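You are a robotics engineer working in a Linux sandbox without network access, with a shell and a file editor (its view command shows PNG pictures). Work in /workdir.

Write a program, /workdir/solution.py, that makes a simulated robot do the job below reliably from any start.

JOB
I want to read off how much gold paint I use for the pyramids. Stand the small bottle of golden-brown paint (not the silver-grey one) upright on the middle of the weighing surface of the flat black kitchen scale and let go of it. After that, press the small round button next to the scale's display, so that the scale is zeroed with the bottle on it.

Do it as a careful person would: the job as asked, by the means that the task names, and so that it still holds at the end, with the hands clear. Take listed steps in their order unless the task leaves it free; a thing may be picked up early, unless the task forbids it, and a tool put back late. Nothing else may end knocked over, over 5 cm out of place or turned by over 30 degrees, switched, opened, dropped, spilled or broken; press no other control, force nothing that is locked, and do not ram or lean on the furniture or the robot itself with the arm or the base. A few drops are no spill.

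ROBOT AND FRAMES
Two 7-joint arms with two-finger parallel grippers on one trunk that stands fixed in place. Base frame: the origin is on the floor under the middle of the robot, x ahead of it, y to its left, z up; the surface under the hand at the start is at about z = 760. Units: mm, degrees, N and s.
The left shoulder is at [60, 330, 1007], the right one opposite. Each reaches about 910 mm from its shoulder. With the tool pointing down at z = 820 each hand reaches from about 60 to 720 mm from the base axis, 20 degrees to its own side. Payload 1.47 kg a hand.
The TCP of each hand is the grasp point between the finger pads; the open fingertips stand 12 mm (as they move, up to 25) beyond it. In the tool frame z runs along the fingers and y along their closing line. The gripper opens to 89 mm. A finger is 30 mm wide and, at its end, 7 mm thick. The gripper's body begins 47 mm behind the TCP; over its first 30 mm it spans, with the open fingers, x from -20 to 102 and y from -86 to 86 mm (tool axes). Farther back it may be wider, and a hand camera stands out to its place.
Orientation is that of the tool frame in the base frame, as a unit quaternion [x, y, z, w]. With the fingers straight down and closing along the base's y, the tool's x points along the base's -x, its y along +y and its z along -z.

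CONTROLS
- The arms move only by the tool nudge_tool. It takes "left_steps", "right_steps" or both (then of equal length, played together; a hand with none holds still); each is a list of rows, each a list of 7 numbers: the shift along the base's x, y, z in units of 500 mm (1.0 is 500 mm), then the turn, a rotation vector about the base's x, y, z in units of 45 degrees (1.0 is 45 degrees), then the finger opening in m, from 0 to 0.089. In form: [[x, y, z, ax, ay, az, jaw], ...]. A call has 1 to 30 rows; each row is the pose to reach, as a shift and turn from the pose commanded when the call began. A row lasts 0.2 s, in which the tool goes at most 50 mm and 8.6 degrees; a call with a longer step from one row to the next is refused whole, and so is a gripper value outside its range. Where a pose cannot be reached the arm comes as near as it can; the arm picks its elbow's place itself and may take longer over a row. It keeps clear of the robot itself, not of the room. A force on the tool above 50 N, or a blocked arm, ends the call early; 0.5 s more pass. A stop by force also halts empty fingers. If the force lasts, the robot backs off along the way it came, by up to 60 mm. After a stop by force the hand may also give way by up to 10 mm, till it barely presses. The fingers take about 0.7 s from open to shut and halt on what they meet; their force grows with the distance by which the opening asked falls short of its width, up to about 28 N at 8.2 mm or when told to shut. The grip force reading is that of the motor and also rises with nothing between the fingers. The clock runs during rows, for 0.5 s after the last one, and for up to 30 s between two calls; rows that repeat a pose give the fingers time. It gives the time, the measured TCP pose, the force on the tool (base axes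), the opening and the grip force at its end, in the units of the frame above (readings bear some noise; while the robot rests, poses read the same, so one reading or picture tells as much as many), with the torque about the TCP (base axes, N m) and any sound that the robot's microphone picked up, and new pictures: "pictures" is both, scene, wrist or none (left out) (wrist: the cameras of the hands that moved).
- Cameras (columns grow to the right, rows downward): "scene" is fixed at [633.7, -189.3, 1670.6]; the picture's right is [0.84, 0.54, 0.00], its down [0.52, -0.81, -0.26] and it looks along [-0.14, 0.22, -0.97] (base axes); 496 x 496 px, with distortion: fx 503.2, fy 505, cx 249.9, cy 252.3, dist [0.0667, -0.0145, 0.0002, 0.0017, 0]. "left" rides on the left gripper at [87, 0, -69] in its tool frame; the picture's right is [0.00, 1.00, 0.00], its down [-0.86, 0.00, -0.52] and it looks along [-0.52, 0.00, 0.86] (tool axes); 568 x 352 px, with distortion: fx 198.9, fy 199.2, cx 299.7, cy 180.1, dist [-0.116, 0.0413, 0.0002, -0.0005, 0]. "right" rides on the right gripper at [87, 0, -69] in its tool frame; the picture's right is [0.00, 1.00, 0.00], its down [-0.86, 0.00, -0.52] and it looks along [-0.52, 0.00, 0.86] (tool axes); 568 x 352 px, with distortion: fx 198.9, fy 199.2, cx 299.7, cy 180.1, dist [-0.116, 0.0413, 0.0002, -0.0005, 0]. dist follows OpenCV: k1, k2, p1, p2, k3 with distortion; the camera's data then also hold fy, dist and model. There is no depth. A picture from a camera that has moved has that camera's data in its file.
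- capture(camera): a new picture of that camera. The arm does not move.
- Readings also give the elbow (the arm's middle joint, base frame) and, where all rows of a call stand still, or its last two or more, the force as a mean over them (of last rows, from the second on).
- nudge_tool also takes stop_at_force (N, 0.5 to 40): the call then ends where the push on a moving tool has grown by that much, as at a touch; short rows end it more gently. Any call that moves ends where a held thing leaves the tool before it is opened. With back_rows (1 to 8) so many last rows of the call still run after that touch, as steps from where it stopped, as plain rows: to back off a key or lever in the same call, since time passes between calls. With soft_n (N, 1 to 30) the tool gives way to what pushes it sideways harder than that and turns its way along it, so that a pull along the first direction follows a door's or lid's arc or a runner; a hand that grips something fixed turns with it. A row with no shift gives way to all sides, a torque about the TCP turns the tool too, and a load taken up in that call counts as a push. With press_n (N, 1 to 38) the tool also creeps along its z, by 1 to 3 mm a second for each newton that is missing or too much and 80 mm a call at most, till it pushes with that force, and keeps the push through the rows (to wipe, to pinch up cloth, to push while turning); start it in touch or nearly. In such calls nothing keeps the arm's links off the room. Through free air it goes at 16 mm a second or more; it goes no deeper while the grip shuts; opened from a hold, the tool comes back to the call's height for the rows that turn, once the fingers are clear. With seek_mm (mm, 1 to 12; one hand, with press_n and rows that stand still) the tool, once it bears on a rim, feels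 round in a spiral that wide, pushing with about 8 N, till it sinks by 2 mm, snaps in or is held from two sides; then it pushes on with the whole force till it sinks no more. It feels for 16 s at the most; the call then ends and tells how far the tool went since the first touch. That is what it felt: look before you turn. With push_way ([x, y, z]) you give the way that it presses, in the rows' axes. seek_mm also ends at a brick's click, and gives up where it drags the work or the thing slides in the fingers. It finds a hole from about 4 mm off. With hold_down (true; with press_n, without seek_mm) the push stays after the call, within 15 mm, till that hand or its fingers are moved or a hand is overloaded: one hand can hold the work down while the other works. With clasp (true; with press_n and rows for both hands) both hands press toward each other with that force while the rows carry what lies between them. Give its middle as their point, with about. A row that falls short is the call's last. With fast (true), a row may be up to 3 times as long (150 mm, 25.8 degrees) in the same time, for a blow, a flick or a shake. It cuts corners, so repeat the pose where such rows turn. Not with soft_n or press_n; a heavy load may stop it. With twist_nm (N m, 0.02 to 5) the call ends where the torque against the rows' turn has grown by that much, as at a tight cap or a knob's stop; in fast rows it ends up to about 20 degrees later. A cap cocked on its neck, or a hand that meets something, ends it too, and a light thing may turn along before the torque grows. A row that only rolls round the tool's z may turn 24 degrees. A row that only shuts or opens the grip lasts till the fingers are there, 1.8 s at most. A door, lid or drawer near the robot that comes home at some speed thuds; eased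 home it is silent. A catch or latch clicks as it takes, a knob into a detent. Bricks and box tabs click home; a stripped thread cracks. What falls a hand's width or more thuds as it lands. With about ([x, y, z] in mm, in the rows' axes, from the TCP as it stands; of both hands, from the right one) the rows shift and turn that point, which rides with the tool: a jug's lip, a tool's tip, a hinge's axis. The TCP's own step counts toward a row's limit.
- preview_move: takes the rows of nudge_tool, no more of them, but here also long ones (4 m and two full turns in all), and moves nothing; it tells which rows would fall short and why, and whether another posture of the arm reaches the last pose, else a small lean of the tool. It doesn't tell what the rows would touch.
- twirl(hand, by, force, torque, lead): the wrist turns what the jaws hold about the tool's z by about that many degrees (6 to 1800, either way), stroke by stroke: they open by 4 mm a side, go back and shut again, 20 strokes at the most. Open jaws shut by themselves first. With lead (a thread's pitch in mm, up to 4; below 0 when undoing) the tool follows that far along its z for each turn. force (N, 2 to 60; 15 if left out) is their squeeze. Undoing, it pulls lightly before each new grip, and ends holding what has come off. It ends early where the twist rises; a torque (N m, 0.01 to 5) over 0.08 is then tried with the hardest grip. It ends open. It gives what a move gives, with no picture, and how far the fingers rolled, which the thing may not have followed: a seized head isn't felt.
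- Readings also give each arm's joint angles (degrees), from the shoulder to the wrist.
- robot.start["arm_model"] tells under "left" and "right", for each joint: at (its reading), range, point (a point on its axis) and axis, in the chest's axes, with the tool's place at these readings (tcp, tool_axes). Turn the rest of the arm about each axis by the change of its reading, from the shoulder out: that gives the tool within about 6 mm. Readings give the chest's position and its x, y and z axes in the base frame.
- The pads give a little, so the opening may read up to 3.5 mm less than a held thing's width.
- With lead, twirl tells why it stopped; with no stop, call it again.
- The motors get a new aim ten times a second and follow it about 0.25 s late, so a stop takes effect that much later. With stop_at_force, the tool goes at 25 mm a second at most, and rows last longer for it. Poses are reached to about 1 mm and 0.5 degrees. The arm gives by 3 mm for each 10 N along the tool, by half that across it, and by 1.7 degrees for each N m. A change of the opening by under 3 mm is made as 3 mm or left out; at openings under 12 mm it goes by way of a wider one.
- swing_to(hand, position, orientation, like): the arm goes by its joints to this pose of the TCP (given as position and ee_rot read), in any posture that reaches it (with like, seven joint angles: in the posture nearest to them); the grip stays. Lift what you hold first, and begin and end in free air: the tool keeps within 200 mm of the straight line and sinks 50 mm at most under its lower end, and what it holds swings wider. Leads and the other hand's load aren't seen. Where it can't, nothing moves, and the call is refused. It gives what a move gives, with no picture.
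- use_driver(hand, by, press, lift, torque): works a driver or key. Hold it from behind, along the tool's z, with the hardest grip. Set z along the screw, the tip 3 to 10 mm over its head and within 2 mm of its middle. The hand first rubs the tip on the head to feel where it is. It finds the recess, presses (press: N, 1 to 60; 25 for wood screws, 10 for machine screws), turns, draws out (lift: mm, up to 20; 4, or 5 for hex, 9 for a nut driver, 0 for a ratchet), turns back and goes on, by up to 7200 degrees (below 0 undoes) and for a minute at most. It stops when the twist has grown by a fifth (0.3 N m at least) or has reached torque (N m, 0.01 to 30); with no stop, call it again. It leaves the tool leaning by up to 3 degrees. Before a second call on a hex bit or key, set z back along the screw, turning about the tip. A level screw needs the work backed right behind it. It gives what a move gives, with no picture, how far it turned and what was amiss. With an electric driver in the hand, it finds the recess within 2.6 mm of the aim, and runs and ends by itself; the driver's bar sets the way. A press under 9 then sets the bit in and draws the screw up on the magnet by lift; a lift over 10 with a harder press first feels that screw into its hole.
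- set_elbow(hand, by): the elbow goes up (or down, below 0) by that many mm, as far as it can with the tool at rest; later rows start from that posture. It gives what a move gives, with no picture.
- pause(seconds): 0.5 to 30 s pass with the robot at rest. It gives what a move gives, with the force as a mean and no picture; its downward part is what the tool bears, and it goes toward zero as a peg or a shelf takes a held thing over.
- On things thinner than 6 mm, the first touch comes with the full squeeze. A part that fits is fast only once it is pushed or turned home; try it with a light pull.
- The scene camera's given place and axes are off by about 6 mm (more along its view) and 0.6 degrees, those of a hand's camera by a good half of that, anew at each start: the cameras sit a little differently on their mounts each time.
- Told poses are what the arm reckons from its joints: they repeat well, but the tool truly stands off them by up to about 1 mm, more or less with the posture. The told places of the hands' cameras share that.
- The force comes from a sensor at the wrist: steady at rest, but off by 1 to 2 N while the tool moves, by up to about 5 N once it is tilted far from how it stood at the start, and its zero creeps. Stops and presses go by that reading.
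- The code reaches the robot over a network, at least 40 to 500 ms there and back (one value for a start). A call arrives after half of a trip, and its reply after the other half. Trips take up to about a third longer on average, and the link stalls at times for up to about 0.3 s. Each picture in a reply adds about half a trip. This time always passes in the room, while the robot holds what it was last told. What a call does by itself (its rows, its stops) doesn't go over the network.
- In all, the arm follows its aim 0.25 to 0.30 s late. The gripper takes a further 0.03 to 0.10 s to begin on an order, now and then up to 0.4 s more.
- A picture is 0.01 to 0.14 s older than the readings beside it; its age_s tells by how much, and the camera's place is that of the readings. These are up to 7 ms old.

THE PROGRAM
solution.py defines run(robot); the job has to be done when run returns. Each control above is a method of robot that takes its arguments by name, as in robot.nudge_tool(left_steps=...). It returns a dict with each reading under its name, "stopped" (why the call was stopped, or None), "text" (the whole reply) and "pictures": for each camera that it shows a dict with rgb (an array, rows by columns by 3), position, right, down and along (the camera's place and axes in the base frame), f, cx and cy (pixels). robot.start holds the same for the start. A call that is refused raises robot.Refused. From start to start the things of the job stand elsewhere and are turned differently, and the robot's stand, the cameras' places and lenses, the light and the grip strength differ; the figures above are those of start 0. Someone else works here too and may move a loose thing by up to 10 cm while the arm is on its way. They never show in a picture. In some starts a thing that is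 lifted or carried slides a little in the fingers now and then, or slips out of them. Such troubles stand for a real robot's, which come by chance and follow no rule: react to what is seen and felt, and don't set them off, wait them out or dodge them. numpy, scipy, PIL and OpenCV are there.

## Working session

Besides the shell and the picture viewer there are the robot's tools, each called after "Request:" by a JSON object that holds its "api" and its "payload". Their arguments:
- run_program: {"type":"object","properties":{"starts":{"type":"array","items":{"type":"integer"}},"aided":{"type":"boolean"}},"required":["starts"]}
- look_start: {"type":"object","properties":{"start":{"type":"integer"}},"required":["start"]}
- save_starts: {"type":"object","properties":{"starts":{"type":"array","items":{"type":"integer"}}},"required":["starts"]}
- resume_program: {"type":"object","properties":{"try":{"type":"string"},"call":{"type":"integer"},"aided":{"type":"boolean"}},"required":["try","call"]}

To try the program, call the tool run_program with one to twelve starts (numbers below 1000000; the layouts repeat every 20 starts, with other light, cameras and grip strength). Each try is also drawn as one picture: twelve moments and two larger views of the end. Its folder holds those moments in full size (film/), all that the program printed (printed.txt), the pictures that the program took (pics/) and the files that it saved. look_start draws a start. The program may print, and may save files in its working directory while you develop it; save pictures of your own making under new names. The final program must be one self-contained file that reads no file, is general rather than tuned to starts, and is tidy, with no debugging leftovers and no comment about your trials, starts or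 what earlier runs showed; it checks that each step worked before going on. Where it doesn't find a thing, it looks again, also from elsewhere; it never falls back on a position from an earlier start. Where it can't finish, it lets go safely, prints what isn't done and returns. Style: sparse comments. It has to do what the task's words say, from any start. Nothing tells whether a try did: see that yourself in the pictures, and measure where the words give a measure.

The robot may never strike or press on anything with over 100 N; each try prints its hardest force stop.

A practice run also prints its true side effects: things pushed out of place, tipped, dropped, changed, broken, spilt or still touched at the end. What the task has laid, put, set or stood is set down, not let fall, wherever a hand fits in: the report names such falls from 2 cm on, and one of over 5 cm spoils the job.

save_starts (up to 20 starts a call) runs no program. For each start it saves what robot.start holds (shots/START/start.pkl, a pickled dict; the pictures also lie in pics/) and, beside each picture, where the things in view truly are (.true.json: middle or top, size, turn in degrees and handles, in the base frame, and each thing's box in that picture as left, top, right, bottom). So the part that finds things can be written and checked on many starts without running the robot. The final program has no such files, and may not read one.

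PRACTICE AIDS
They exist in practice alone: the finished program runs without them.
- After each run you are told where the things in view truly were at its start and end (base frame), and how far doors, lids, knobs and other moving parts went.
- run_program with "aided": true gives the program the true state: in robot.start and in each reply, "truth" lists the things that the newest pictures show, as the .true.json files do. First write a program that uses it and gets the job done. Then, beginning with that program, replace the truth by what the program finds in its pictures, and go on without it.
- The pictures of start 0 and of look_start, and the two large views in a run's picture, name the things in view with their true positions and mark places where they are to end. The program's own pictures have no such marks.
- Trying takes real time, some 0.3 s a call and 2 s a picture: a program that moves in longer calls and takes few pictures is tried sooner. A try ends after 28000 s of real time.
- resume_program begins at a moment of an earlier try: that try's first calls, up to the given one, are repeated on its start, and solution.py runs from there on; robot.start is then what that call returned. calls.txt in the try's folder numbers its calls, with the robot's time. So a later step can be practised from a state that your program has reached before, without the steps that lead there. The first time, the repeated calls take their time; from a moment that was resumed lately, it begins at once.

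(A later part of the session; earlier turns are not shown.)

View /workdir/dev/crop.png

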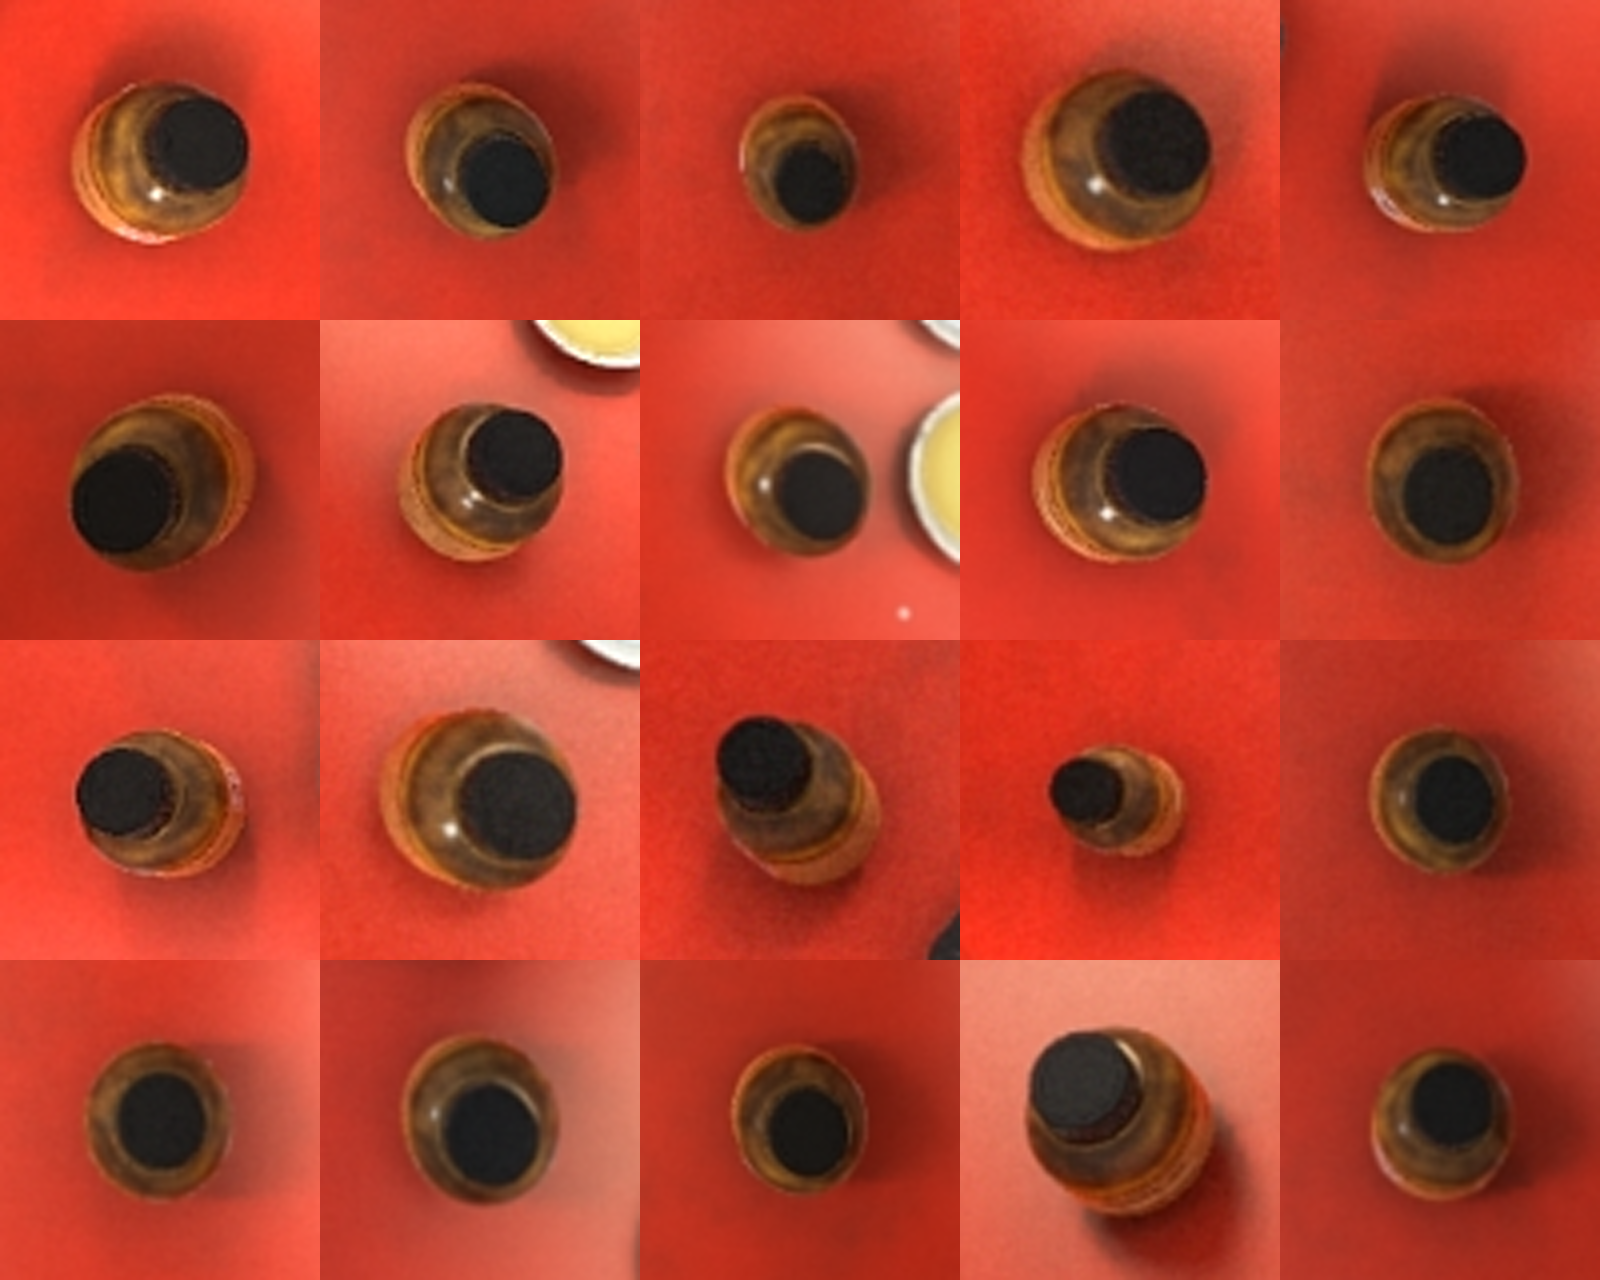

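```bash
cd /workdir; cat > dev/kin.py <<'E'
import pickle, json, numpy as np
from scipy.spatial.transform import Rotation as Rot
from scipy.optimize import least_squares
class Arm:
    def __init__(s,st,h):
        m=st['arm_model'][h]; s.at=np.array(m['at']); s.rng=np.array(m['range']); 
        c=np.array(st['chest position']); A=np.array(st['chest axes']).T
        s.pt=np.array(m['point'])@A.T+c; s.ax=np.array(m['axis'])@A.T; s.ax/=np.linalg.norm(s.ax,axis=1)[:,None]
        s.tcp=A@np.array(m['tcp'])+c; s.R=A@np.array(m['tool_axes']).T
    def fk(s,q,pts=False):
        R=np.eye(3);t=np.zeros(3);P=[]
        for i in range(7):
            P.append(R@s.pt[i]+t)
            r=Rot.from_rotvec(s.ax[i]*np.radians(q[i]-s.at[i])).as_matrix()
            t=t+R@(s.pt[i]-r@s.pt[i]);R=R@r
        if pts: return np.array(P)
        return R@s.tcp+t,R@s.R
    def ik(s,p,R,q0):
        def f(q):
            a,b=s.fk(q); return np.r_[a-p,200*Rot.from_matrix(b@R.T).as_rotvec(),0.003*(q-q0)]
        r=least_squares(f,q0,bounds=(s.rng[:,0],s.rng[:,1]))
        return r.x,np.linalg.norm(r.fun[:6])
def side(yaw,pitch):
    y,p=np.radians([yaw,pitch])
    z=np.array([np.cos(y)*np.cos(p),np.sin(y)*np.cos(p),-np.sin(p)])
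    x=np.array([np.cos(y)*np.sin(p),np.sin(y)*np.sin(p),np.cos(p)])
    return np.c_[x,np.cross(z,x),z]
if __name__=='__main__':
    np.set_printoptions(precision=0,suppress=True,linewidth=200)
    for s in range(20):
        st=pickle.load(open(f'shots/{s}/start.pkl','rb'))
        T={t['name']:t for t in json.load(open(f'shots/{s}/pics/000_scene.true.json'))['things']}
        b=np.array(T['gold paint bottle']['centre']); g=np.array(T['kitchen scale pan']['top'])
        h='left' if b[1]>0 else 'right'
        A=Arm(st,h); sh=A.pt[0]
        yaw=np.degrees(np.arctan2(*(b-sh)[1::-1]))
        out=[]
        q0=A.at.copy(); q0[6]=0; q0[2]=0;q0[4]=0; q0[0]=yaw*A.ax[0][2]
        for p in (20,25,30,35,40,45,50):
            q,e=A.ik(np.r_[b[:2],815],side(yaw,p),q0); out.append(round(e,1))
            if p==30: q30=q
        yg=np.degrees(np.arctan2(*(g-sh)[1::-1]))
        q,e=A.ik(np.r_[g[:2],833],side(yg,30),q0)
        print(s,h,round(np.linalg.norm(np.r_[b[:2],815]-sh)),np.array(out),q30,'place',q,round(e,1),A.fk(q,True)[[3,4],2])
E
python3 dev/kin.py
```

```text
0 left 809 [0. 0. 0. 0. 0. 0. 0.] [ 24.  59.   0.  87.   0. -26.  -0.] place [ 31.  37.   2. 132.   1. -48.  -2.] 0.0 [1210.  891.]
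1 left 888 [0. 0. 0. 0. 0. 0. 3.] [16. 77.  0. 51. -0. -8.  0.] place [ 22.  33.   2. 141.   1. -54.  -1.] 0.0 [1224.  891.]
2 left 904 [ 2.  0.  0.  0.  3. 10. 17.] [ 2. 86.  0. 33. -0.  1. -0.] place [  3.  30.   0. 150.   0. -61.  -0.] 0.0 [1234.  891.]
3 left 881 [0. 0. 0. 0. 0. 0. 0.] [ 19.  75.  -0.  55.  -0. -10.   0.] place [ 30.  37.   3. 132.   1. -48.  -3.] 0.0 [1210.  891.]
4 left 764 [0. 0. 0. 0. 0. 0. 0.] [ 19.  52.   0. 101.  -0. -33.   0.] place [ 26.  35.   3. 137.   1. -52.  -2.] 0.0 [1218.  891.]
5 left 896 [ 0.  0.  0.  0.  0.  2. 10.] [17. 80. -0. 44.  0. -5.  0.] place [ 29.  37.   4. 132.   1. -48.  -3.] 0.0 [1210.  891.]
6 left 865 [0. 0. 0. 0. 0. 0. 0.] [ 15.  70.  -0.  65.   0. -15.   0.] place [ 29.  37.   4. 132.   2. -48.  -3.] 0.0 [1210.  891.]
7 left 848 [0. 0. 0. 0. 0. 0. 0.] [ 14.  66.  -0.  72.  -0. -19.   0.] place [ 28.  37.   5. 132.   2. -48.  -4.] 0.0 [1210.  891.]
8 left 874 [0. 0. 0. 0. 0. 0. 0.] [ 20.  72.   0.  60.  -0. -12.  -0.] place [ 30.  37.   3. 132.   1. -48.  -3.] 0.0 [1210.  891.]
9 left 841 [0. 0. 0. 0. 0. 0. 0.] [ 22.  65.  -0.  75.   0. -20.   0.] place [ 29.  41.   2. 122.   1. -43.  -2.] 0.0 [1195.  890.]
10 left 735 [0. 0. 0. 0. 0. 0. 0.] [ 16.  49.  -0. 109.  -0. -38.   0.] place [ 26.  35.   3. 137.   1. -52.  -2.] 0.0 [1218.  891.]
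11 left 794 [0. 0. 0. 0. 0. 0. 0.] [ 16.  57.   0.  92.   0. -29.  -0.] place [ 29.  37.   4. 132.   2. -48.  -3.] 0.0 [1210.  891.]
12 left 772 [0. 0. 0. 0. 0. 0. 0.] [ 21.  54.  -0.  98.  -0. -32.   0.] place [ 30.  37.   3. 132.   1. -48.  -2.] 0.0 [1210.  891.]
13 left 893 [0. 0. 0. 0. 0. 0. 8.] [12. 79.  0. 47. -0. -6.  0.] place [ 21.  33.   3. 141.   1. -54.  -2.] 0.0 [1224.  891.]
14 left 905 [ 2.  0.  0.  0.  4. 10. 18.] [ 1. 87. -0. 32. -0.  1.  0.] place [  3.  30.   1. 150.   0. -61.  -1.] 0.0 [1234.  891.]
15 left 821 [0. 0. 0. 0. 0. 0. 0.] [ 20.  61.  -0.  83.   0. -24.  -0.] place [ 30.  37.   3. 132.   1. -48.  -2.] 0.0 [1210.  891.]
16 left 739 [0. 0. 0. 0. 0. 0. 0.] [ 19.  50.  -0. 107.   0. -37.  -0.] place [ 29.  37.   4. 132.   1. -48.  -3.] 0.0 [1210.  891.]
17 right 899 [ 0.  0.  0.  0.  0.  5. 13.] [22. 82. -0. 41.  0. -3. -0.] place [ 30.  37.   3. 132.   1. -48.  -2.] 0.0 [1210.  891.]
18 right 798 [0. 0. 0. 0. 0. 0. 0.] [ 19.  57.   0.  91.  -0. -28.   0.] place [ 26.  35.   3. 137.   1. -52.  -2.] 0.0 [1218.  891.]
19 right 894 [0. 0. 0. 0. 0. 0. 9.] [14. 80.  0. 46. -0. -5. -0.] place [ 22.  33.   3. 141.   1. -54.  -2.] 0.0 [1224.  891.]
```

```bash
cd /workdir; cat > solution.py <<'E'
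import pickle
import numpy as np
from scipy.spatial.transform import Rotation as Rot

def tool(yaw, pitch):
    y,p=np.radians([yaw,pitch])
    z=np.array([np.cos(y)*np.cos(p),np.sin(y)*np.cos(p),-np.sin(p)])
    x=np.array([np.cos(y)*np.sin(p),np.sin(y)*np.sin(p),np.cos(p)])
    return np.c_[x,np.cross(z,x),z]
FLIP=np.diag([-1.,-1,1])
def run(robot):
    S={'r':robot.start}
    T={t['name']:t for t in robot.start['truth']} if isinstance(robot.start['truth'],list) else print(robot.start['truth'])
    def note(r,tag):
        S['r']=r
        print('--',tag,r['stopped'],{k:v for k,v in r.items() if k.split('_')[0] in('time',H) }, r.get('sound'))
        for t in r.get('truth',[]) or []:
            T[t['name']]=t
            if t['name'] in('gold paint bottle','kitchen scale','kitchen scale tare button'): print('      ',t)
        return r
    def pose(h): return np.array(S['r'][h+'_position']),Rot.from_quat(S['r'][h+'_ee_rot']).as_matrix()
    def move(h,p,R,jaw,step=30,**kw):
        p0,R0=pose(h); d=p-p0; w=Rot.from_matrix(R@R0.T).as_rotvec(degrees=True)
        n=int(max(1,np.ceil(np.linalg.norm(d)/step),np.ceil(np.linalg.norm(w)/8)))
        rows=[[*(d*k/n/500),*(w*k/n/45),jaw] for k in range(1,n+1)]
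        r=note(robot.nudge_tool(**{h+'_steps':rows},**kw),f'move {h} {p.round()}')
        return r
    def swing(h,p,R,like=None):
        kw={'like':like} if like is not None else {}
        return note(robot.swing_to(hand=h,position=p.tolist(),orientation=Rot.from_matrix(R).as_quat().tolist(),**kw),f'swing {h} {p}')
    def cap(c):
        r=robot.capture(camera=c); 
        return r
    b=np.array(T['gold paint bottle']['centre']); g=np.array(T['kitchen scale pan']['top']); btn=np.array(T['kitchen scale tare button']['handles'][0])
    H='left' if b[1]>0 else 'right'; O='right' if H=='left' else 'left'; sg=1 if H=='left' else -1
    sh=np.array([60,330*sg,1007.])
    yaw=np.degrees(np.arctan2(*(b-sh)[1::-1])); R=tool(yaw,30)
    r=swing(O,np.array([g[0]-90,g[1]-sg*260,980.]),tool(sg*60,70)@FLIP); print(r['text'])
    r=cap(O); print(r['text'], r.keys())
    G=np.r_[b[:2],815]
    swing(H,G-R[:,2]*200+[0,0,40],R,like=[-yaw*sg,40,0,110,0,-30,0])
    cap(H);cap('scene')
    move(H,G-R[:,2]*120,R,.089,pictures='wrist')
    move(H,G-R[:,2]*60,R,.089,pictures='wrist')
    move(H,G,R,.089,pictures='both',stop_at_force=6); cap(O)
    r=move(H,G,R,0.0,pictures='wrist'); print(r['text'])
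    move(H,G+[0,0,40],R,0.0,step=15,pictures='wrist')
    r=note(robot.pause(seconds=0.5),'pause')
    y2=np.degrees(np.arctan2(*(g-sh)[1::-1])); R2=tool(y2,30)
    P=np.r_[g[:2],833]
    move(H,P+[0,0,22],R2,0.0,step=25,pictures='both'); cap(O)
    r=move(H,P-[0,0,6],R2,0.0,step=3,stop_at_force=3); print(r['text'])
    r=note(robot.pause(seconds=0.5),'pause')
    p,_=pose(H)
    move(H,p,R2,.089,pictures='wrist'); cap(O)
    move(H,p-R2[:,2]*100,R2,.089,pictures='both'); cap(O)
    p,_=pose(H)
    move(H,p+[0,0,80],tool(y2,45),.089,pictures='wrist')
    R3=tool(-20*sg,90)@FLIP
    r=swing(H,btn+[0,0,150],R3); cap(H)
    move(H,btn+[0,0,80],R3,0.0,pictures='wrist')
    move(H,btn+[0,0,40],R3,0.0,pictures='wrist'); cap(O)
    r=move(H,btn+[0,0,10],R3,0.0,step=2,stop_at_force=6); print(r['text']); cap(O)
    r=move(H,btn+[0,0,120],R3,0.0,pictures='both'); print(r['text'])
    cap(O)
E
```

```text
(no output)
```

Request:
{"api": "run_program", "payload": {"starts": [0], "aided": true}}

```text
start 0: the program ran to its end; ended at 50 s after 30 calls; force stops 0; side effects: none; picture: runs/002_start0/film.png
truly, at the start (base frame, mm): gold paint bottle middle [777.0, 8.0, 807.0], turned -121.0 degrees; kitchen scale pan top [578.0, 0.0, 778.0], turned -90.0 degrees; kitchen scale tare button middle [474.0, -55.0, 779.0], slid to -0.0 (shut 0.0, open 2.0); kitchen scale middle [560.0, 0.0, 769.0], turned -90.0 degrees; gold paint cap middle [777.0, 8.0, 849.0], turned -121.0 degrees; dish of silver paint middle [760.0, 230.0, 774.0], turned -90.0 degrees; wide flat brush middle [701.0, 330.0, 767.0], turned 2.0 degrees; folded gold pyramid middle [724.0, -292.0, 792.0], its own corners [[847.0, -300.0, 767.0], [847.0, -291.0, 767.0], [661.0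, -182.0, 762.0], [655.0, -398.0, 762.0]], 73% lying open; medium flat brush middle [706.0, 389.0, 766.0], turned -2.0 degrees
truly, at the end (base frame, mm): gold paint bottle middle [579.0, 0.0, 825.0], turned -129.0 degrees; kitchen scale pan top [578.0, 0.0, 778.0], turned -90.0 degrees; kitchen scale tare button middle [474.0, -55.0, 779.0], slid to -0.0 (shut 0.0, open 2.0); gold paint cap middle [579.0, 0.0, 867.0], turned -129.0 degrees; kitchen scale middle [560.0, 0.0, 769.0], turned -90.0 degrees; folded gold pyramid middle [724.0, -292.0, 792.0], its own corners [[847.0, -300.0, 767.0], [847.0, -291.0, 767.0], [661.0, -182.0, 762.0], [655.0, -398.0, 762.0]], 73% lying open; top silver blank middle [777.0, -289.0, 764.0], its own corners [[676.0, -151.0, 764.0], [622.0, -360.0, 761.0], [834.0, -414.0, 767.0], [892.0, -209.0, 766.0]], 100% lying open; gold pyramid blank middle [785.0, -299.0, 763.0], its own corners [[650.0, -179.0, 762.0], [652.0, -392.0, 762.0], [863.0, -415.0, 764.0], [884.0, -201.0, 765.0]], 100% lying open; gold pyramid blank middle [784.0, -303.0, 761.0], its own corners [[654.0, -182.0, 761.0], [646.0, -402.0, 761.0], [865.0, -420.0, 762.0], [884.0, -199.0, 762.0]], 100% lying open; silver pyramid blank middle [785.0, -306.0, 761.0], its own corners [[653.0, -184.0, 760.0], [649.0, -406.0, 760.0], [862.0, -422.0, 762.0], [889.0, -204.0, 761.0]], 100% lying open; silver pyramid blank middle [787.0, -303.0, 762.0], its own corners [[658.0, -182.0, 761.0], [642.0, -395.0, 762.0], [869.0, -418.0, 764.0], [891.0, -207.0, 764.0]], 100% lying open; silver pyramid blank middle [788.0, -305.0, 762.0], its own corners [[656.0, -184.0, 761.0], [648.0, -399.0, 761.0], [868.0, -420.0, 763.0], [892.0, -207.0, 763.0]], 100% lying open; dish of silver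 paint middle [760.0, 230.0, 774.0], turned -90.0 degrees
truly, parts that move: kitchen scale tare button slides from 0 (shut) to 2 (open) mm: -0 at the start, -0 to 1.4 on the way, -0 at the end
1, -0.001]
left_wrist_force: [-0.3, 0.1, 1.9]
left_wrist_torque: [0.02, -0.03, 0.0]
left_width: 0.0
left_grip_force: 21.7
left_joint angles: [3.6, 40.1, 46.1, 102.9, -35.6, 52.7, -134.3]
left_elbow: [274.1, 279.0, 1207.9]
right_position: [487.8, -260.1, 980.0]
right_ee_rot: [-0.493, 0.852, 0.088, 0.151]
right_wrist_force: [-0.1, -0.4, -0.1]
right_wrist_torque: [0.06, -0.02, 0.03]
right_width: 88.8
right_grip_force: 0.0
right_joint angles: [-30.8, -17.1, 30.2, 133.3, 32.1, 55.8, 101.9]
right_elbow: [36.8, -284.9, 1300.2]
left joints allow a turn about the tool's z of: [50.0, -360.0]
chest position: [0.1, 0.1, 1007.1]
chest axes: [[1.0, 0.0, 0.0], [0.0, 1.0, 0.0], [0.0, 0.0, 1.0]]
heard: click
stopped in row 12 (left hand): the force on the tool changed by as much as was asked; the commanded pose now lies on the row's line, as far along as the tool got
-- move left [474. -55. 901.] None {'time': 48.7, 'left_position': [473.0, -54.2, 901.1], 'left_ee_rot': [0.176, 0.984, -0.001, 0.001], 'left_wrist_force': [-0.3, 0.1, -0.2], 'left_wrist_torque': [-0.01, -0.05, 0.0], 'left_width': 0.0, 'left_grip_force': 22.8, 'left_joint angles': [-0.5, 31.4, 52.6, 99.3, -27.7, 62.9, -139.3], 'left_elbow': [239.9, 290.0, 1240.1]} None
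       {'name': 'gold paint bottle', 'centre': [579.0, 0.0, 825.0], 'size': [64.0, 64.0, 94.0], 'yaw': -129.0, 'tilt': 0, 'foot_top_z': [778.0, 872.0]}
       {'name': 'kitchen scale tare button', 'centre': [474.0, -55.0, 779.0], 'handles': [[474.0, -55.0, 781.0]], 'moves': 'slides', 'axis': [0.0, 0.0, -1.0], 'now': -0.0, 'shut_open': [0.0, 2.0]}
       {'name': 'kitchen scale', 'centre': [560.0, 0.0, 769.0], 'size': [170.0, 220.0, 18.0], 'yaw': -90.0, 'tilt': 0, 'foot_top_z': [760.0, 778.0]}
time: 48.7
left_position: [473.0, -54.2, 901.1]
left_ee_rot: [0.176, 0.984, -0.001, 0.001]
left_wrist_force: [-0.3, 0.1, -0.2]
left_wrist_torque: [-0.01, -0.05, 0.0]
left_width: 0.0
left_grip_force: 22.8
left_joint angles: [-0.5, 31.4, 52.6, 99.3, -27.7, 62.9, -139.3]
left_elbow: [239.9, 290.0, 1240.1]
right_position: [487.8, -260.1, 980.0]
right_ee_rot: [-0.493, 0.852, 0.088, 0.151]
right_wrist_force: [0.1, -0.4, -0.1]
right_wrist_torque: [0.07, 0.0, 0.02]
right_width: 88.8
right_grip_force: 0.0
right_joint angles: [-30.8, -17.1, 30.2, 133.3, 32.1, 55.8, 101.9]
right_elbow: [36.8, -284.9, 1300.2]
left joints allow a turn about the tool's z of: [50.0, -330.0]
chest position: [0.1, 0.1, 1007.1]
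chest axes: [[1.0, 0.0, 0.0], [0.0, 1.0, 0.0], [0.0, 0.0, 1.0]]
```

View /workdir/runs/002_start0/film.png

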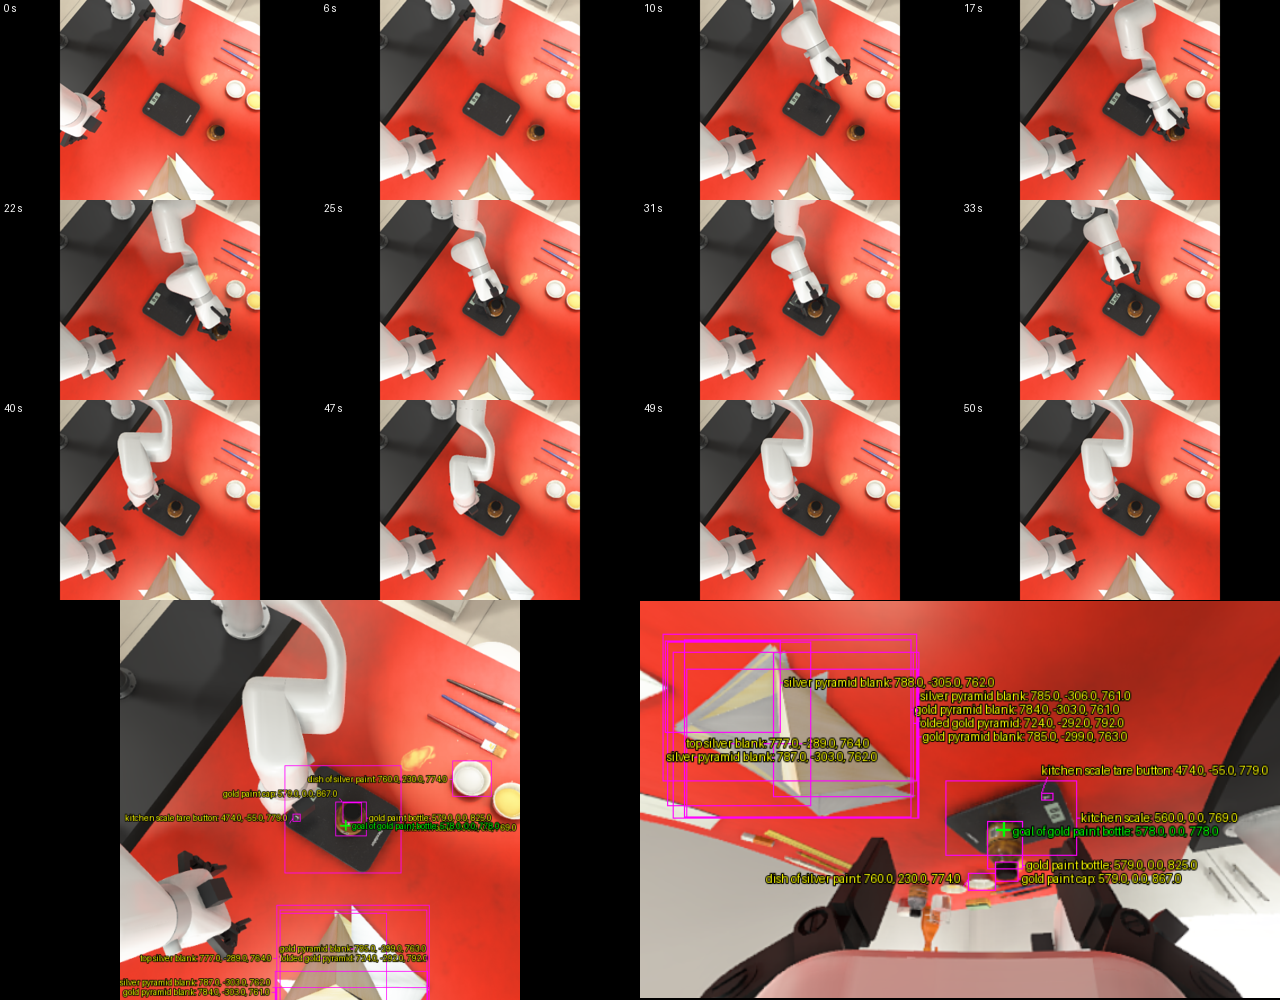

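```bash
cd /workdir/runs/002_start0; ls . pics | tr '\n' ' '; cat calls.txt | cut -c1-150; grep -E "^--|heard|stopped|dict_keys" printed.txt | sed -e "s/'left_//g" | cut -c1-330
```

```text
.: calls.txt film film.png pics printed.txt solution.py  pics: 000_left.json 000_left.png 000_right.json 000_right.png 000_scene.json 000_scene.png 003_right.json 003_right.png 005_left.json 005_left.png 006_scene.json 006_scene.png 007_left.json 007_left.png 008_left.json 008_left.png 009_left.json 009_left.png 009_scene.json 009_scene.png 010_right.json 010_right.png 011_left.json 011_left.png 012_left.json 012_left.png 015_left.json 015_left.png 015_scene.json 015_scene.png 016_right.json 016_right.png 019_left.json 019_left.png 021_right.json 021_right.png 022_left.json 022_left.png 022_scene.json 022_scene.png 023_right.json 023_right.png 024_left.json 024_left.png 027_left.json 027_left.png 028_left.json 028_left.png 029_left.json 029_left.png 030_right.json 030_right.png 033_right.json 033_right.png 034_left.json 034_left.png 034_scene.json 034_scene.png 035_right.json 035_right.png 1 5.6 s swing_to
2 5.9 s capture
3 9.8 s swing_to
4 10.1 s capture
5 10.5 s capture
6 12.2 s nudge_tool
7 13.6 s nudge_tool
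8 17.0 s nudge_tool
9 17.6 s capture
10 19.3 s nudge_tool
11 21.0 s nudge_tool
12 22.4 s pause
13 24.8 s nudge_tool
14 25.4 s capture
15 28.4 s nudge_tool
16 29.7 s pause
17 30.7 s nudge_tool
18 31.1 s capture
19 32.9 s nudge_tool
20 33.5 s capture
21 35.4 s nudge_tool
22 39.7 s swing_to
23 39.9 s capture
24 41.5 s nudge_tool
25 42.9 s nudge_tool
26 43.3 s capture
27 46.6 s nudge_tool
28 46.9 s capture
29 48.7 s nudge_tool
30 49.2 s capture
-- swing right [ 488. -260.  980.] None {'time': 5.6, position': [435.3, 156.5, 1001.4], ee_rot': [0.001, 1.0, 0.0, 0.0], wrist_force': [0.4, -0.3, 0.4], wrist_torque': [0.05, 0.07, 0.0], width': 88.8, grip_force': 0.1, joint angles': [39.5, -12.2, -13.5, 123.8, -3.1, 68.1, -152.7], elbow': [57.9, 346.8, 1303.9]} None
taken dict_keys(['stopped', 'text', 'taken', 'truth', 'pictures'])
-- swing left [618.99700423  78.95810968 955.        ] None {'time': 9.8, position': [618.8, 78.6, 954.9], ee_rot': [0.847, -0.18, 0.489, 0.106], wrist_force': [0.3, -0.1, 0.0], wrist_torque': [0.02, 0.03, -0.02], width': 88.8, grip_force': 0.0, joint angles': [7.6, 16.3, 19.9, 135.6, 9.5, -31.7, -11.4], elbow': [186.0, 295.1, 1
-- move left [682.  51. 875.] None {'time': 12.2, position': [682.7, 50.7, 875.0], ee_rot': [0.846, -0.183, 0.49, 0.103], wrist_force': [0.1, -0.3, 0.1], wrist_torque': [0.04, 0.03, 0.01], width': 88.8, grip_force': 0.1, joint angles': [12.9, 37.7, 15.7, 118.3, 10.2, -36.0, -16.2], elbow': [270.2, 267.0, 1207.9]} None
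-- move left [730.  29. 845.] None {'time': 13.6, position': [729.4, 29.7, 845.3], ee_rot': [0.848, -0.18, 0.487, 0.105], wrist_force': [0.3, -0.1, 0.2], wrist_torque': [0.02, 0.06, -0.02], width': 88.8, grip_force': 0.2, joint angles': [15.5, 48.0, 13.7, 103.8, 10.5, -31.8, -17.3], elbow': [300.0, 251.1, 1164.9]} None
-- move left [777.   8. 815.] None {'time': 17.0, position': [776.7, 7.2, 814.2], ee_rot': [0.846, -0.183, 0.49, 0.103], wrist_force': [0.6, -0.1, 0.0], wrist_torque': [0.01, 0.04, -0.04], width': 88.8, grip_force': 0.1, joint angles': [19.1, 59.7, 10.7, 86.3, 11.3, -26.5, -18.2], elbow': [320.0, 229.1, 1110.0]} None
-- move left [777.   8. 815.] None {'time': 19.3, position': [776.6, 8.5, 815.2], ee_rot': [0.848, -0.181, 0.487, 0.105], wrist_force': [0.5, 0.0, 0.0], wrist_torque': [0.01, 0.05, -0.04], width': 63.5, grip_force': 27.9, joint angles': [18.6, 59.3, 11.1, 86.7, 11.0, -26.0, -18.0], elbow': [320.9, 232.1, 1111.9]} None
-- move left [777.   8. 855.] None {'time': 21.0, position': [777.4, 8.1, 854.9], ee_rot': [0.847, -0.181, 0.488, 0.106], wrist_force': [0.2, -0.2, -1.7], wrist_torque': [0.01, 0.02, 0.0], width': 63.5, grip_force': 28.0, joint angles': [19.3, 53.8, 10.1, 89.0, 12.5, -23.2, -17.9], elbow': [308.9, 233.0, 1137.8]} None
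-- pause None {'time': 22.4, position': [777.5, 8.0, 855.2], ee_rot': [0.847, -0.181, 0.488, 0.106], wrist_force': [0.2, -0.2, -2.0], mean force': [0.17, -0.18, -1.92], wrist_torque': [0.0, -0.02, 0.0], width': 63.5, grip_force': 28.2, joint angles': [19.2, 53.8, 10.1, 89.0, 12.5, -23.2, -17.9], elbow': [308.9, 233.0, 1137.8]} N
-- move left [578.   0. 855.] None {'time': 24.8, position': [577.8, 0.2, 855.0], ee_rot': [0.829, -0.243, 0.483, 0.142], wrist_force': [0.4, -0.4, -1.6], wrist_torque': [0.04, 0.05, 0.0], width': 63.5, grip_force': 28.3, joint angles': [14.9, 34.8, 21.0, 132.8, 7.6, -47.0, -15.7], elbow': [255.9, 257.9, 1218.9]} None
-- move left [578.   0. 827.] stopped in row 10 (left hand): the force on the tool changed by as much as was asked; the commanded pose now lies on the row's line, as far along as the tool got {'time': 28.4, position': [578.5, -0.3, 832.8], ee_rot': [0.831, -0.244, 0.48, 0.139], wrist_force': [0.5, -0.3, -0.7], wrist_torque': [0.
stopped in row 10 (left hand): the force on the tool changed by as much as was asked; the commanded pose now lies on the row's line, as far along as the tool got
-- pause None {'time': 29.7, position': [578.5, -0.3, 832.8], ee_rot': [0.831, -0.244, 0.48, 0.139], wrist_force': [0.5, -0.2, -0.7], mean force': [0.4, -0.26, -0.6], wrist_torque': [-0.02, 0.01, 0.0], width': 63.5, grip_force': 28.4, joint angles': [15.7, 38.7, 20.2, 131.2, 7.3, -48.9, -16.2], elbow': [268.9, 252.0, 1204.9]} No
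-- move left [578.  -0. 833.] None {'time': 30.7, position': [578.5, -0.4, 832.8], ee_rot': [0.832, -0.24, 0.481, 0.137], wrist_force': [0.5, -0.1, -0.2], wrist_torque': [0.0, 0.03, -0.03], width': 88.8, grip_force': 0.0, joint angles': [16.2, 38.7, 20.1, 131.1, 8.2, -49.0, -16.4], elbow': [267.9, 250.9, 1205.0]} None
-- move left [505.  46. 883.] None {'time': 32.9, position': [504.9, 46.9, 882.8], ee_rot': [0.832, -0.243, 0.478, 0.143], wrist_force': [0.0, -0.5, -0.1], wrist_torque': [0.03, 0.0, 0.03], width': 88.8, grip_force': 0.0, joint angles': [10.8, 20.5, 23.6, 151.8, 5.5, -50.9, -10.0], elbow': [201.1, 282.0, 1265.0]} None
-- move left [505.  47. 963.] None {'time': 35.4, position': [505.1, 47.0, 962.9], ee_rot': [0.886, -0.26, 0.368, 0.107], wrist_force': [0.0, -0.2, -0.2], wrist_torque': [0.01, -0.01, 0.0], width': 88.8, grip_force': 0.1, joint angles': [39.0, -5.1, -10.7, 146.0, -21.2, -6.4, 17.3], elbow': [86.2, 321.9, 1303.0]} None
-- swing left [474. -55. 931.] None {'time': 39.7, position': [473.4, -54.7, 930.8], ee_rot': [0.174, 0.985, 0.0, 0.003], wrist_force': [0.0, -0.4, 0.3], wrist_torque': [0.05, 0.01, 0.0], width': 88.8, grip_force': 0.1, joint angles': [-0.1, 29.1, 52.8, 96.7, -25.2, 66.6, -140.7], elbow': [230.0, 287.9, 1248.0]} None
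-- move left [474. -55. 861.] None {'time': 41.5, position': [474.6, -55.2, 861.0], ee_rot': [0.173, 0.985, 0.002, -0.002], wrist_force': [-0.2, -0.2, 0.5], wrist_torque': [0.01, -0.02, 0.0], width': 0.0, grip_force': 22.3, joint angles': [1.4, 35.3, 50.1, 100.5, -30.9, 59.5, -137.1], elbow': [255.9, 284.9, 1226.9]} None
-- move left [474. -55. 821.] None {'time': 42.9, position': [474.1, -55.5, 820.7], ee_rot': [0.173, 0.985, 0.0, -0.001], wrist_force': [0.0, -0.3, 0.2], wrist_torque': [0.03, 0.02, 0.0], width': 0.0, grip_force': 22.3, joint angles': [2.9, 38.5, 47.4, 102.4, -34.2, 54.6, -135.1], elbow': [268.0, 280.9, 1213.9]} None
-- move left [474. -55. 791.] stopped in row 12 (left hand): the force on the tool changed by as much as was asked; the commanded pose now lies on the row's line, as far along as the tool got {'time': 46.6, position': [474.1, -55.2, 803.4], ee_rot': [0.173, 0.985, -0.001, -0.001], wrist_force': [-0.3, 0.1, 1.9], wrist_torque': [
heard: click
stopped in row 12 (left hand): the force on the tool changed by as much as was asked; the commanded pose now lies on the row's line, as far along as the tool got
-- move left [474. -55. 901.] None {'time': 48.7, position': [473.0, -54.2, 901.1], ee_rot': [0.176, 0.984, -0.001, 0.001], wrist_force': [-0.3, 0.1, -0.2], wrist_torque': [-0.01, -0.05, 0.0], width': 0.0, grip_force': 22.8, joint angles': [-0.5, 31.4, 52.6, 99.3, -27.7, 62.9, -139.3], elbow': [239.9, 290.0, 1240.1]} None
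```

```bash
cd /workdir; cat > dev/sheet.py <<'E'
import sys,glob,cv2,numpy as np,os
def sheet(files,out,n=3,scale=1):
    ims=[]
    for f in files:
        im=cv2.imread(f)
        if im.shape[0]!=352: 
            im=cv2.resize(im,(352,352),interpolation=cv2.INTER_AREA); im=np.pad(im,((0,0),(0,216),(0,0)))
        cv2.putText(im,os.path.basename(f)[:-4],(5,20),0,0.6,(255,255,0),2); ims.append(im)
    while len(ims)%n: ims.append(np.zeros_like(ims[0]))
    m=np.vstack([np.hstack(ims[r:r+n]) for r in range(0,len(ims),n)])
    cv2.imwrite(out,cv2.resize(m,None,fx=scale,fy=scale,interpolation=cv2.INTER_AREA))
if __name__=='__main__':
    sheet(sys.argv[1:],'dev/sheet.png')
E
P=runs/002_start0/pics; python3 dev/sheet.py $P/0{05,07,08,09,11,15,19,22,24,27,28,34}_left.png; cp dev/sheet.png dev/sheet1.png; python3 dev/sheet.py $P/0{03,10,16,21,23,30,33,35}_right.png $P/015_scene.png
```

```text
(no output)
```

View /workdir/dev/sheet1.png

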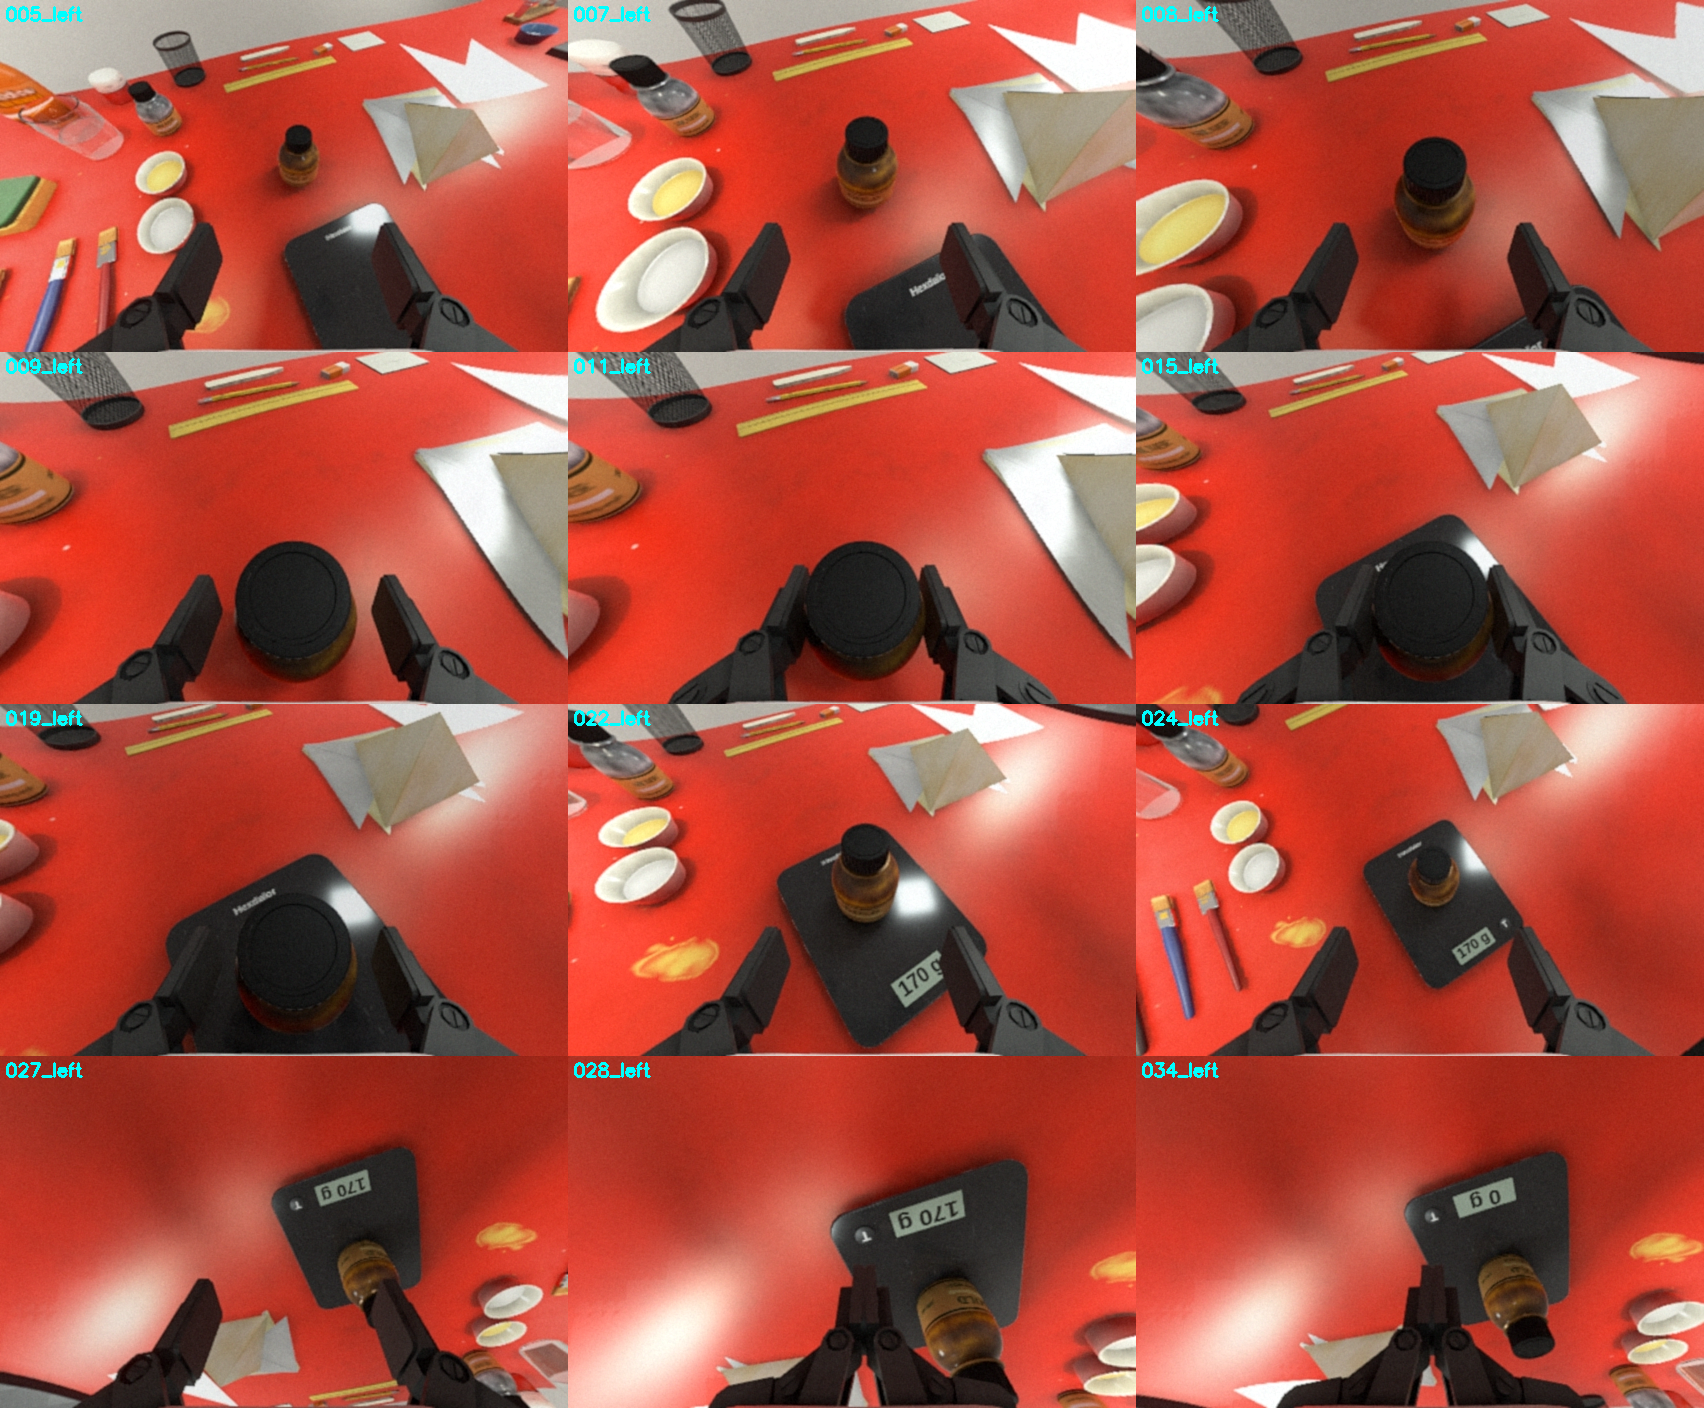

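View /workdir/dev/sheet.png

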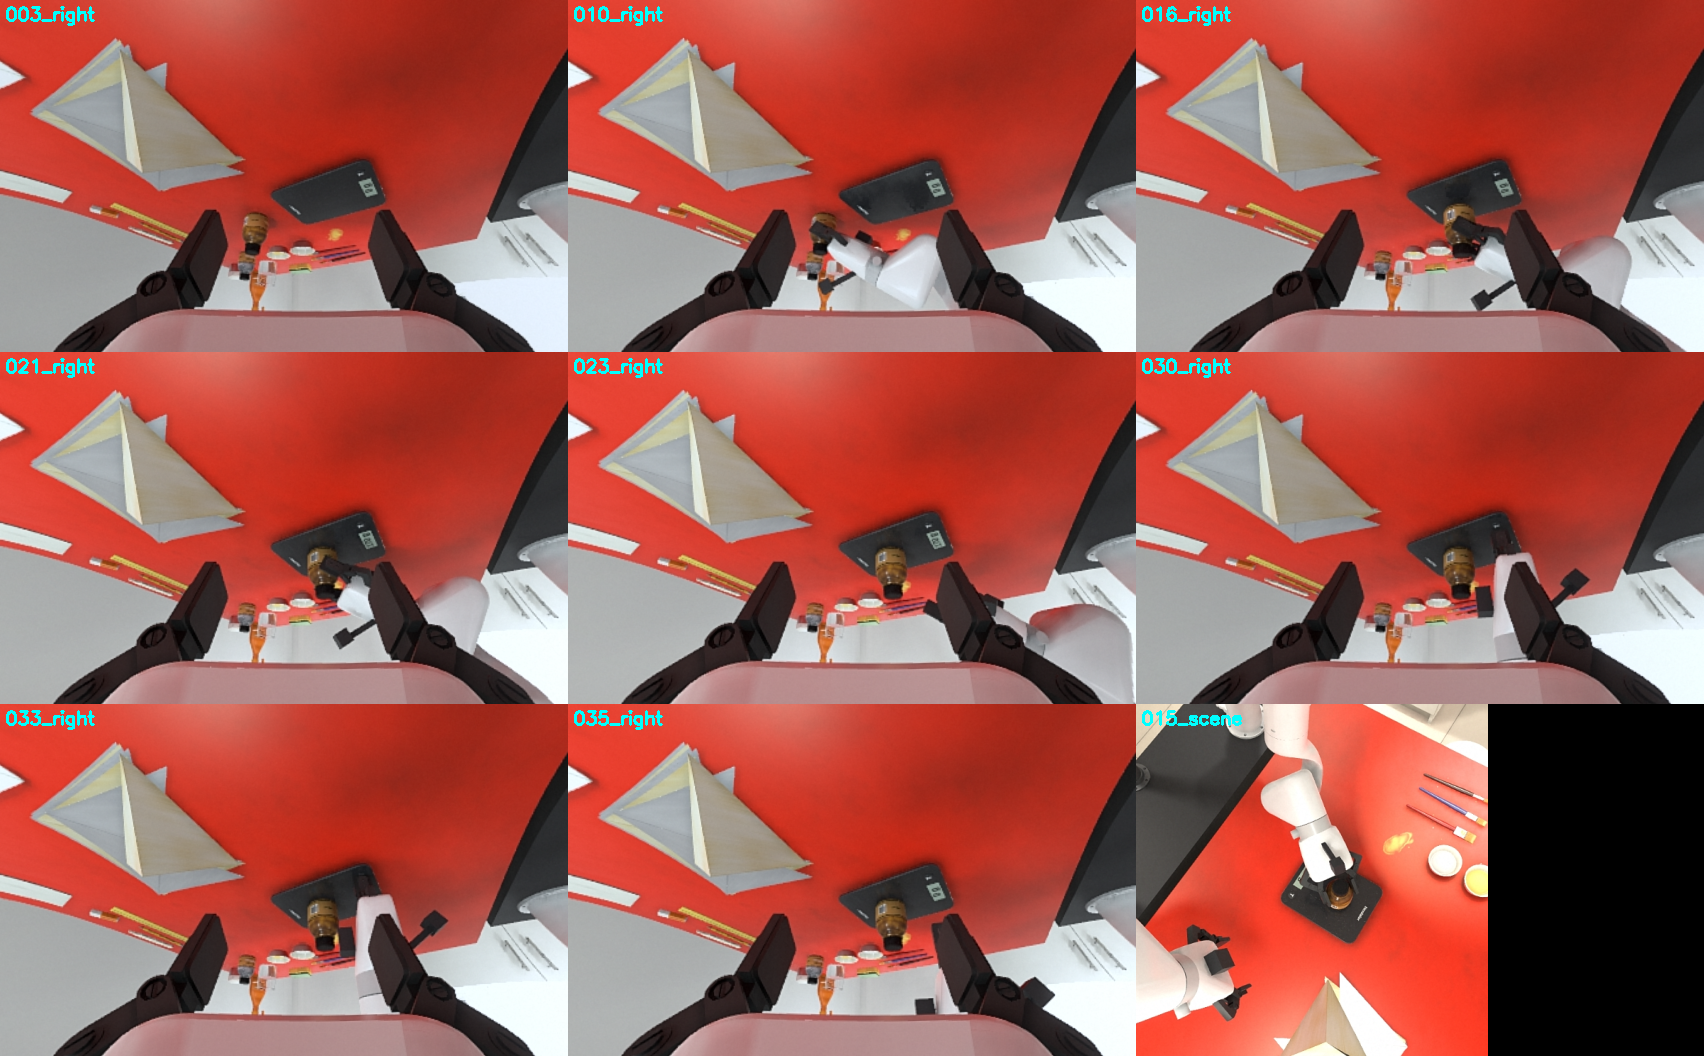

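```bash
cd /workdir; cat > dev/geo.py <<'E'
import json,cv2,numpy as np
def load(f):
    p=json.load(open(f[:-4]+'.json')); p={k:(np.array(v) if isinstance(v,list) else v) for k,v in p.items()}
    p['rgb']=cv2.imread(f)[...,::-1].copy(); return p
def project(p,X):
    d=np.asarray(X,float)-p['position']; z=d@p['along']; x=d@p['right']/z; y=d@p['down']/z
    k1,k2,p1,p2,k3=p['dist']; r=x*x+y*y; g=1+r*(k1+r*(k2+r*k3))
    return np.stack([p['cx']+p['f']*(x*g+2*p1*x*y+p2*(r+2*x*x)),p['cy']+p['fy']*(y*g+p1*(r+2*y*y)+2*p2*x*y)],-1)
def plane(p,o,u,v,us,vs):
    X=o+us[None,:,None]*u+vs[:,None,None]*v
    uv=project(p,X).astype(np.float32)
    return cv2.remap(p['rgb'],uv[...,0],uv[...,1],cv2.INTER_CUBIC)
E
cat > dev/z.py <<'E'
from geo import *
P='runs/002_start0/pics/'
ims=[]
for f in ['028_left','034_left','024_left','000_scene']:
    p=load(P+f+'.png')
    im=plane(p,np.array([560,0,778.]),np.array([0,-1,0]),np.array([-1,0,0]),np.arange(-110,110,.5),np.arange(-130,130,.5))
    for k in range(-100,101,20): cv2.line(im,(220+2*k,0),(220+2*k,8),(0,255,255))
    for k in range(-120,121,20): cv2.line(im,(0,260+2*k),(8,260+2*k),(0,255,255))
    cv2.rectangle(im,(50,40),(390,480),(0,255,0)); cv2.circle(im,(330,432),2,(0,255,0))
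    ims.append(im)
a=np.hstack(ims)
ims=[]
for f,c in [('035_right',[579,0,778.]),('034_left',[579,0,778.]),('007_left',[777,8,760.]),('010_right',[720,34,760.])]:
    p=load(P+f+'.png'); c=np.array(c); d=c-p['position']; u=np.array([d[1],-d[0],0]);u/=np.linalg.norm(u)
    if f=='010_right':
        u=-np.array([np.cos(-.422),np.sin(-.422),0]); im=plane(p,np.array([777,8,760.])+u*80,u,np.array([0,0,-1]),np.arange(-176,176,.8),np.arange(-250,102,.8))
    else:
        im=plane(p,c,u,np.array([0,0,-1]),np.arange(-66,66,.3)[:440],np.arange(-120,12,.3)[:440])
        for k in range(0,121,10): cv2.line(im,(0,int((120-k)/.3)),(14,int((120-k)/.3)),(0,255,255))
    ims.append(im[:440,:440])
cv2.imwrite('dev/z.png',np.vstack([a,np.hstack(ims)])[...,::-1])
E
python3 dev/z.py
```

```text
(no output)
```

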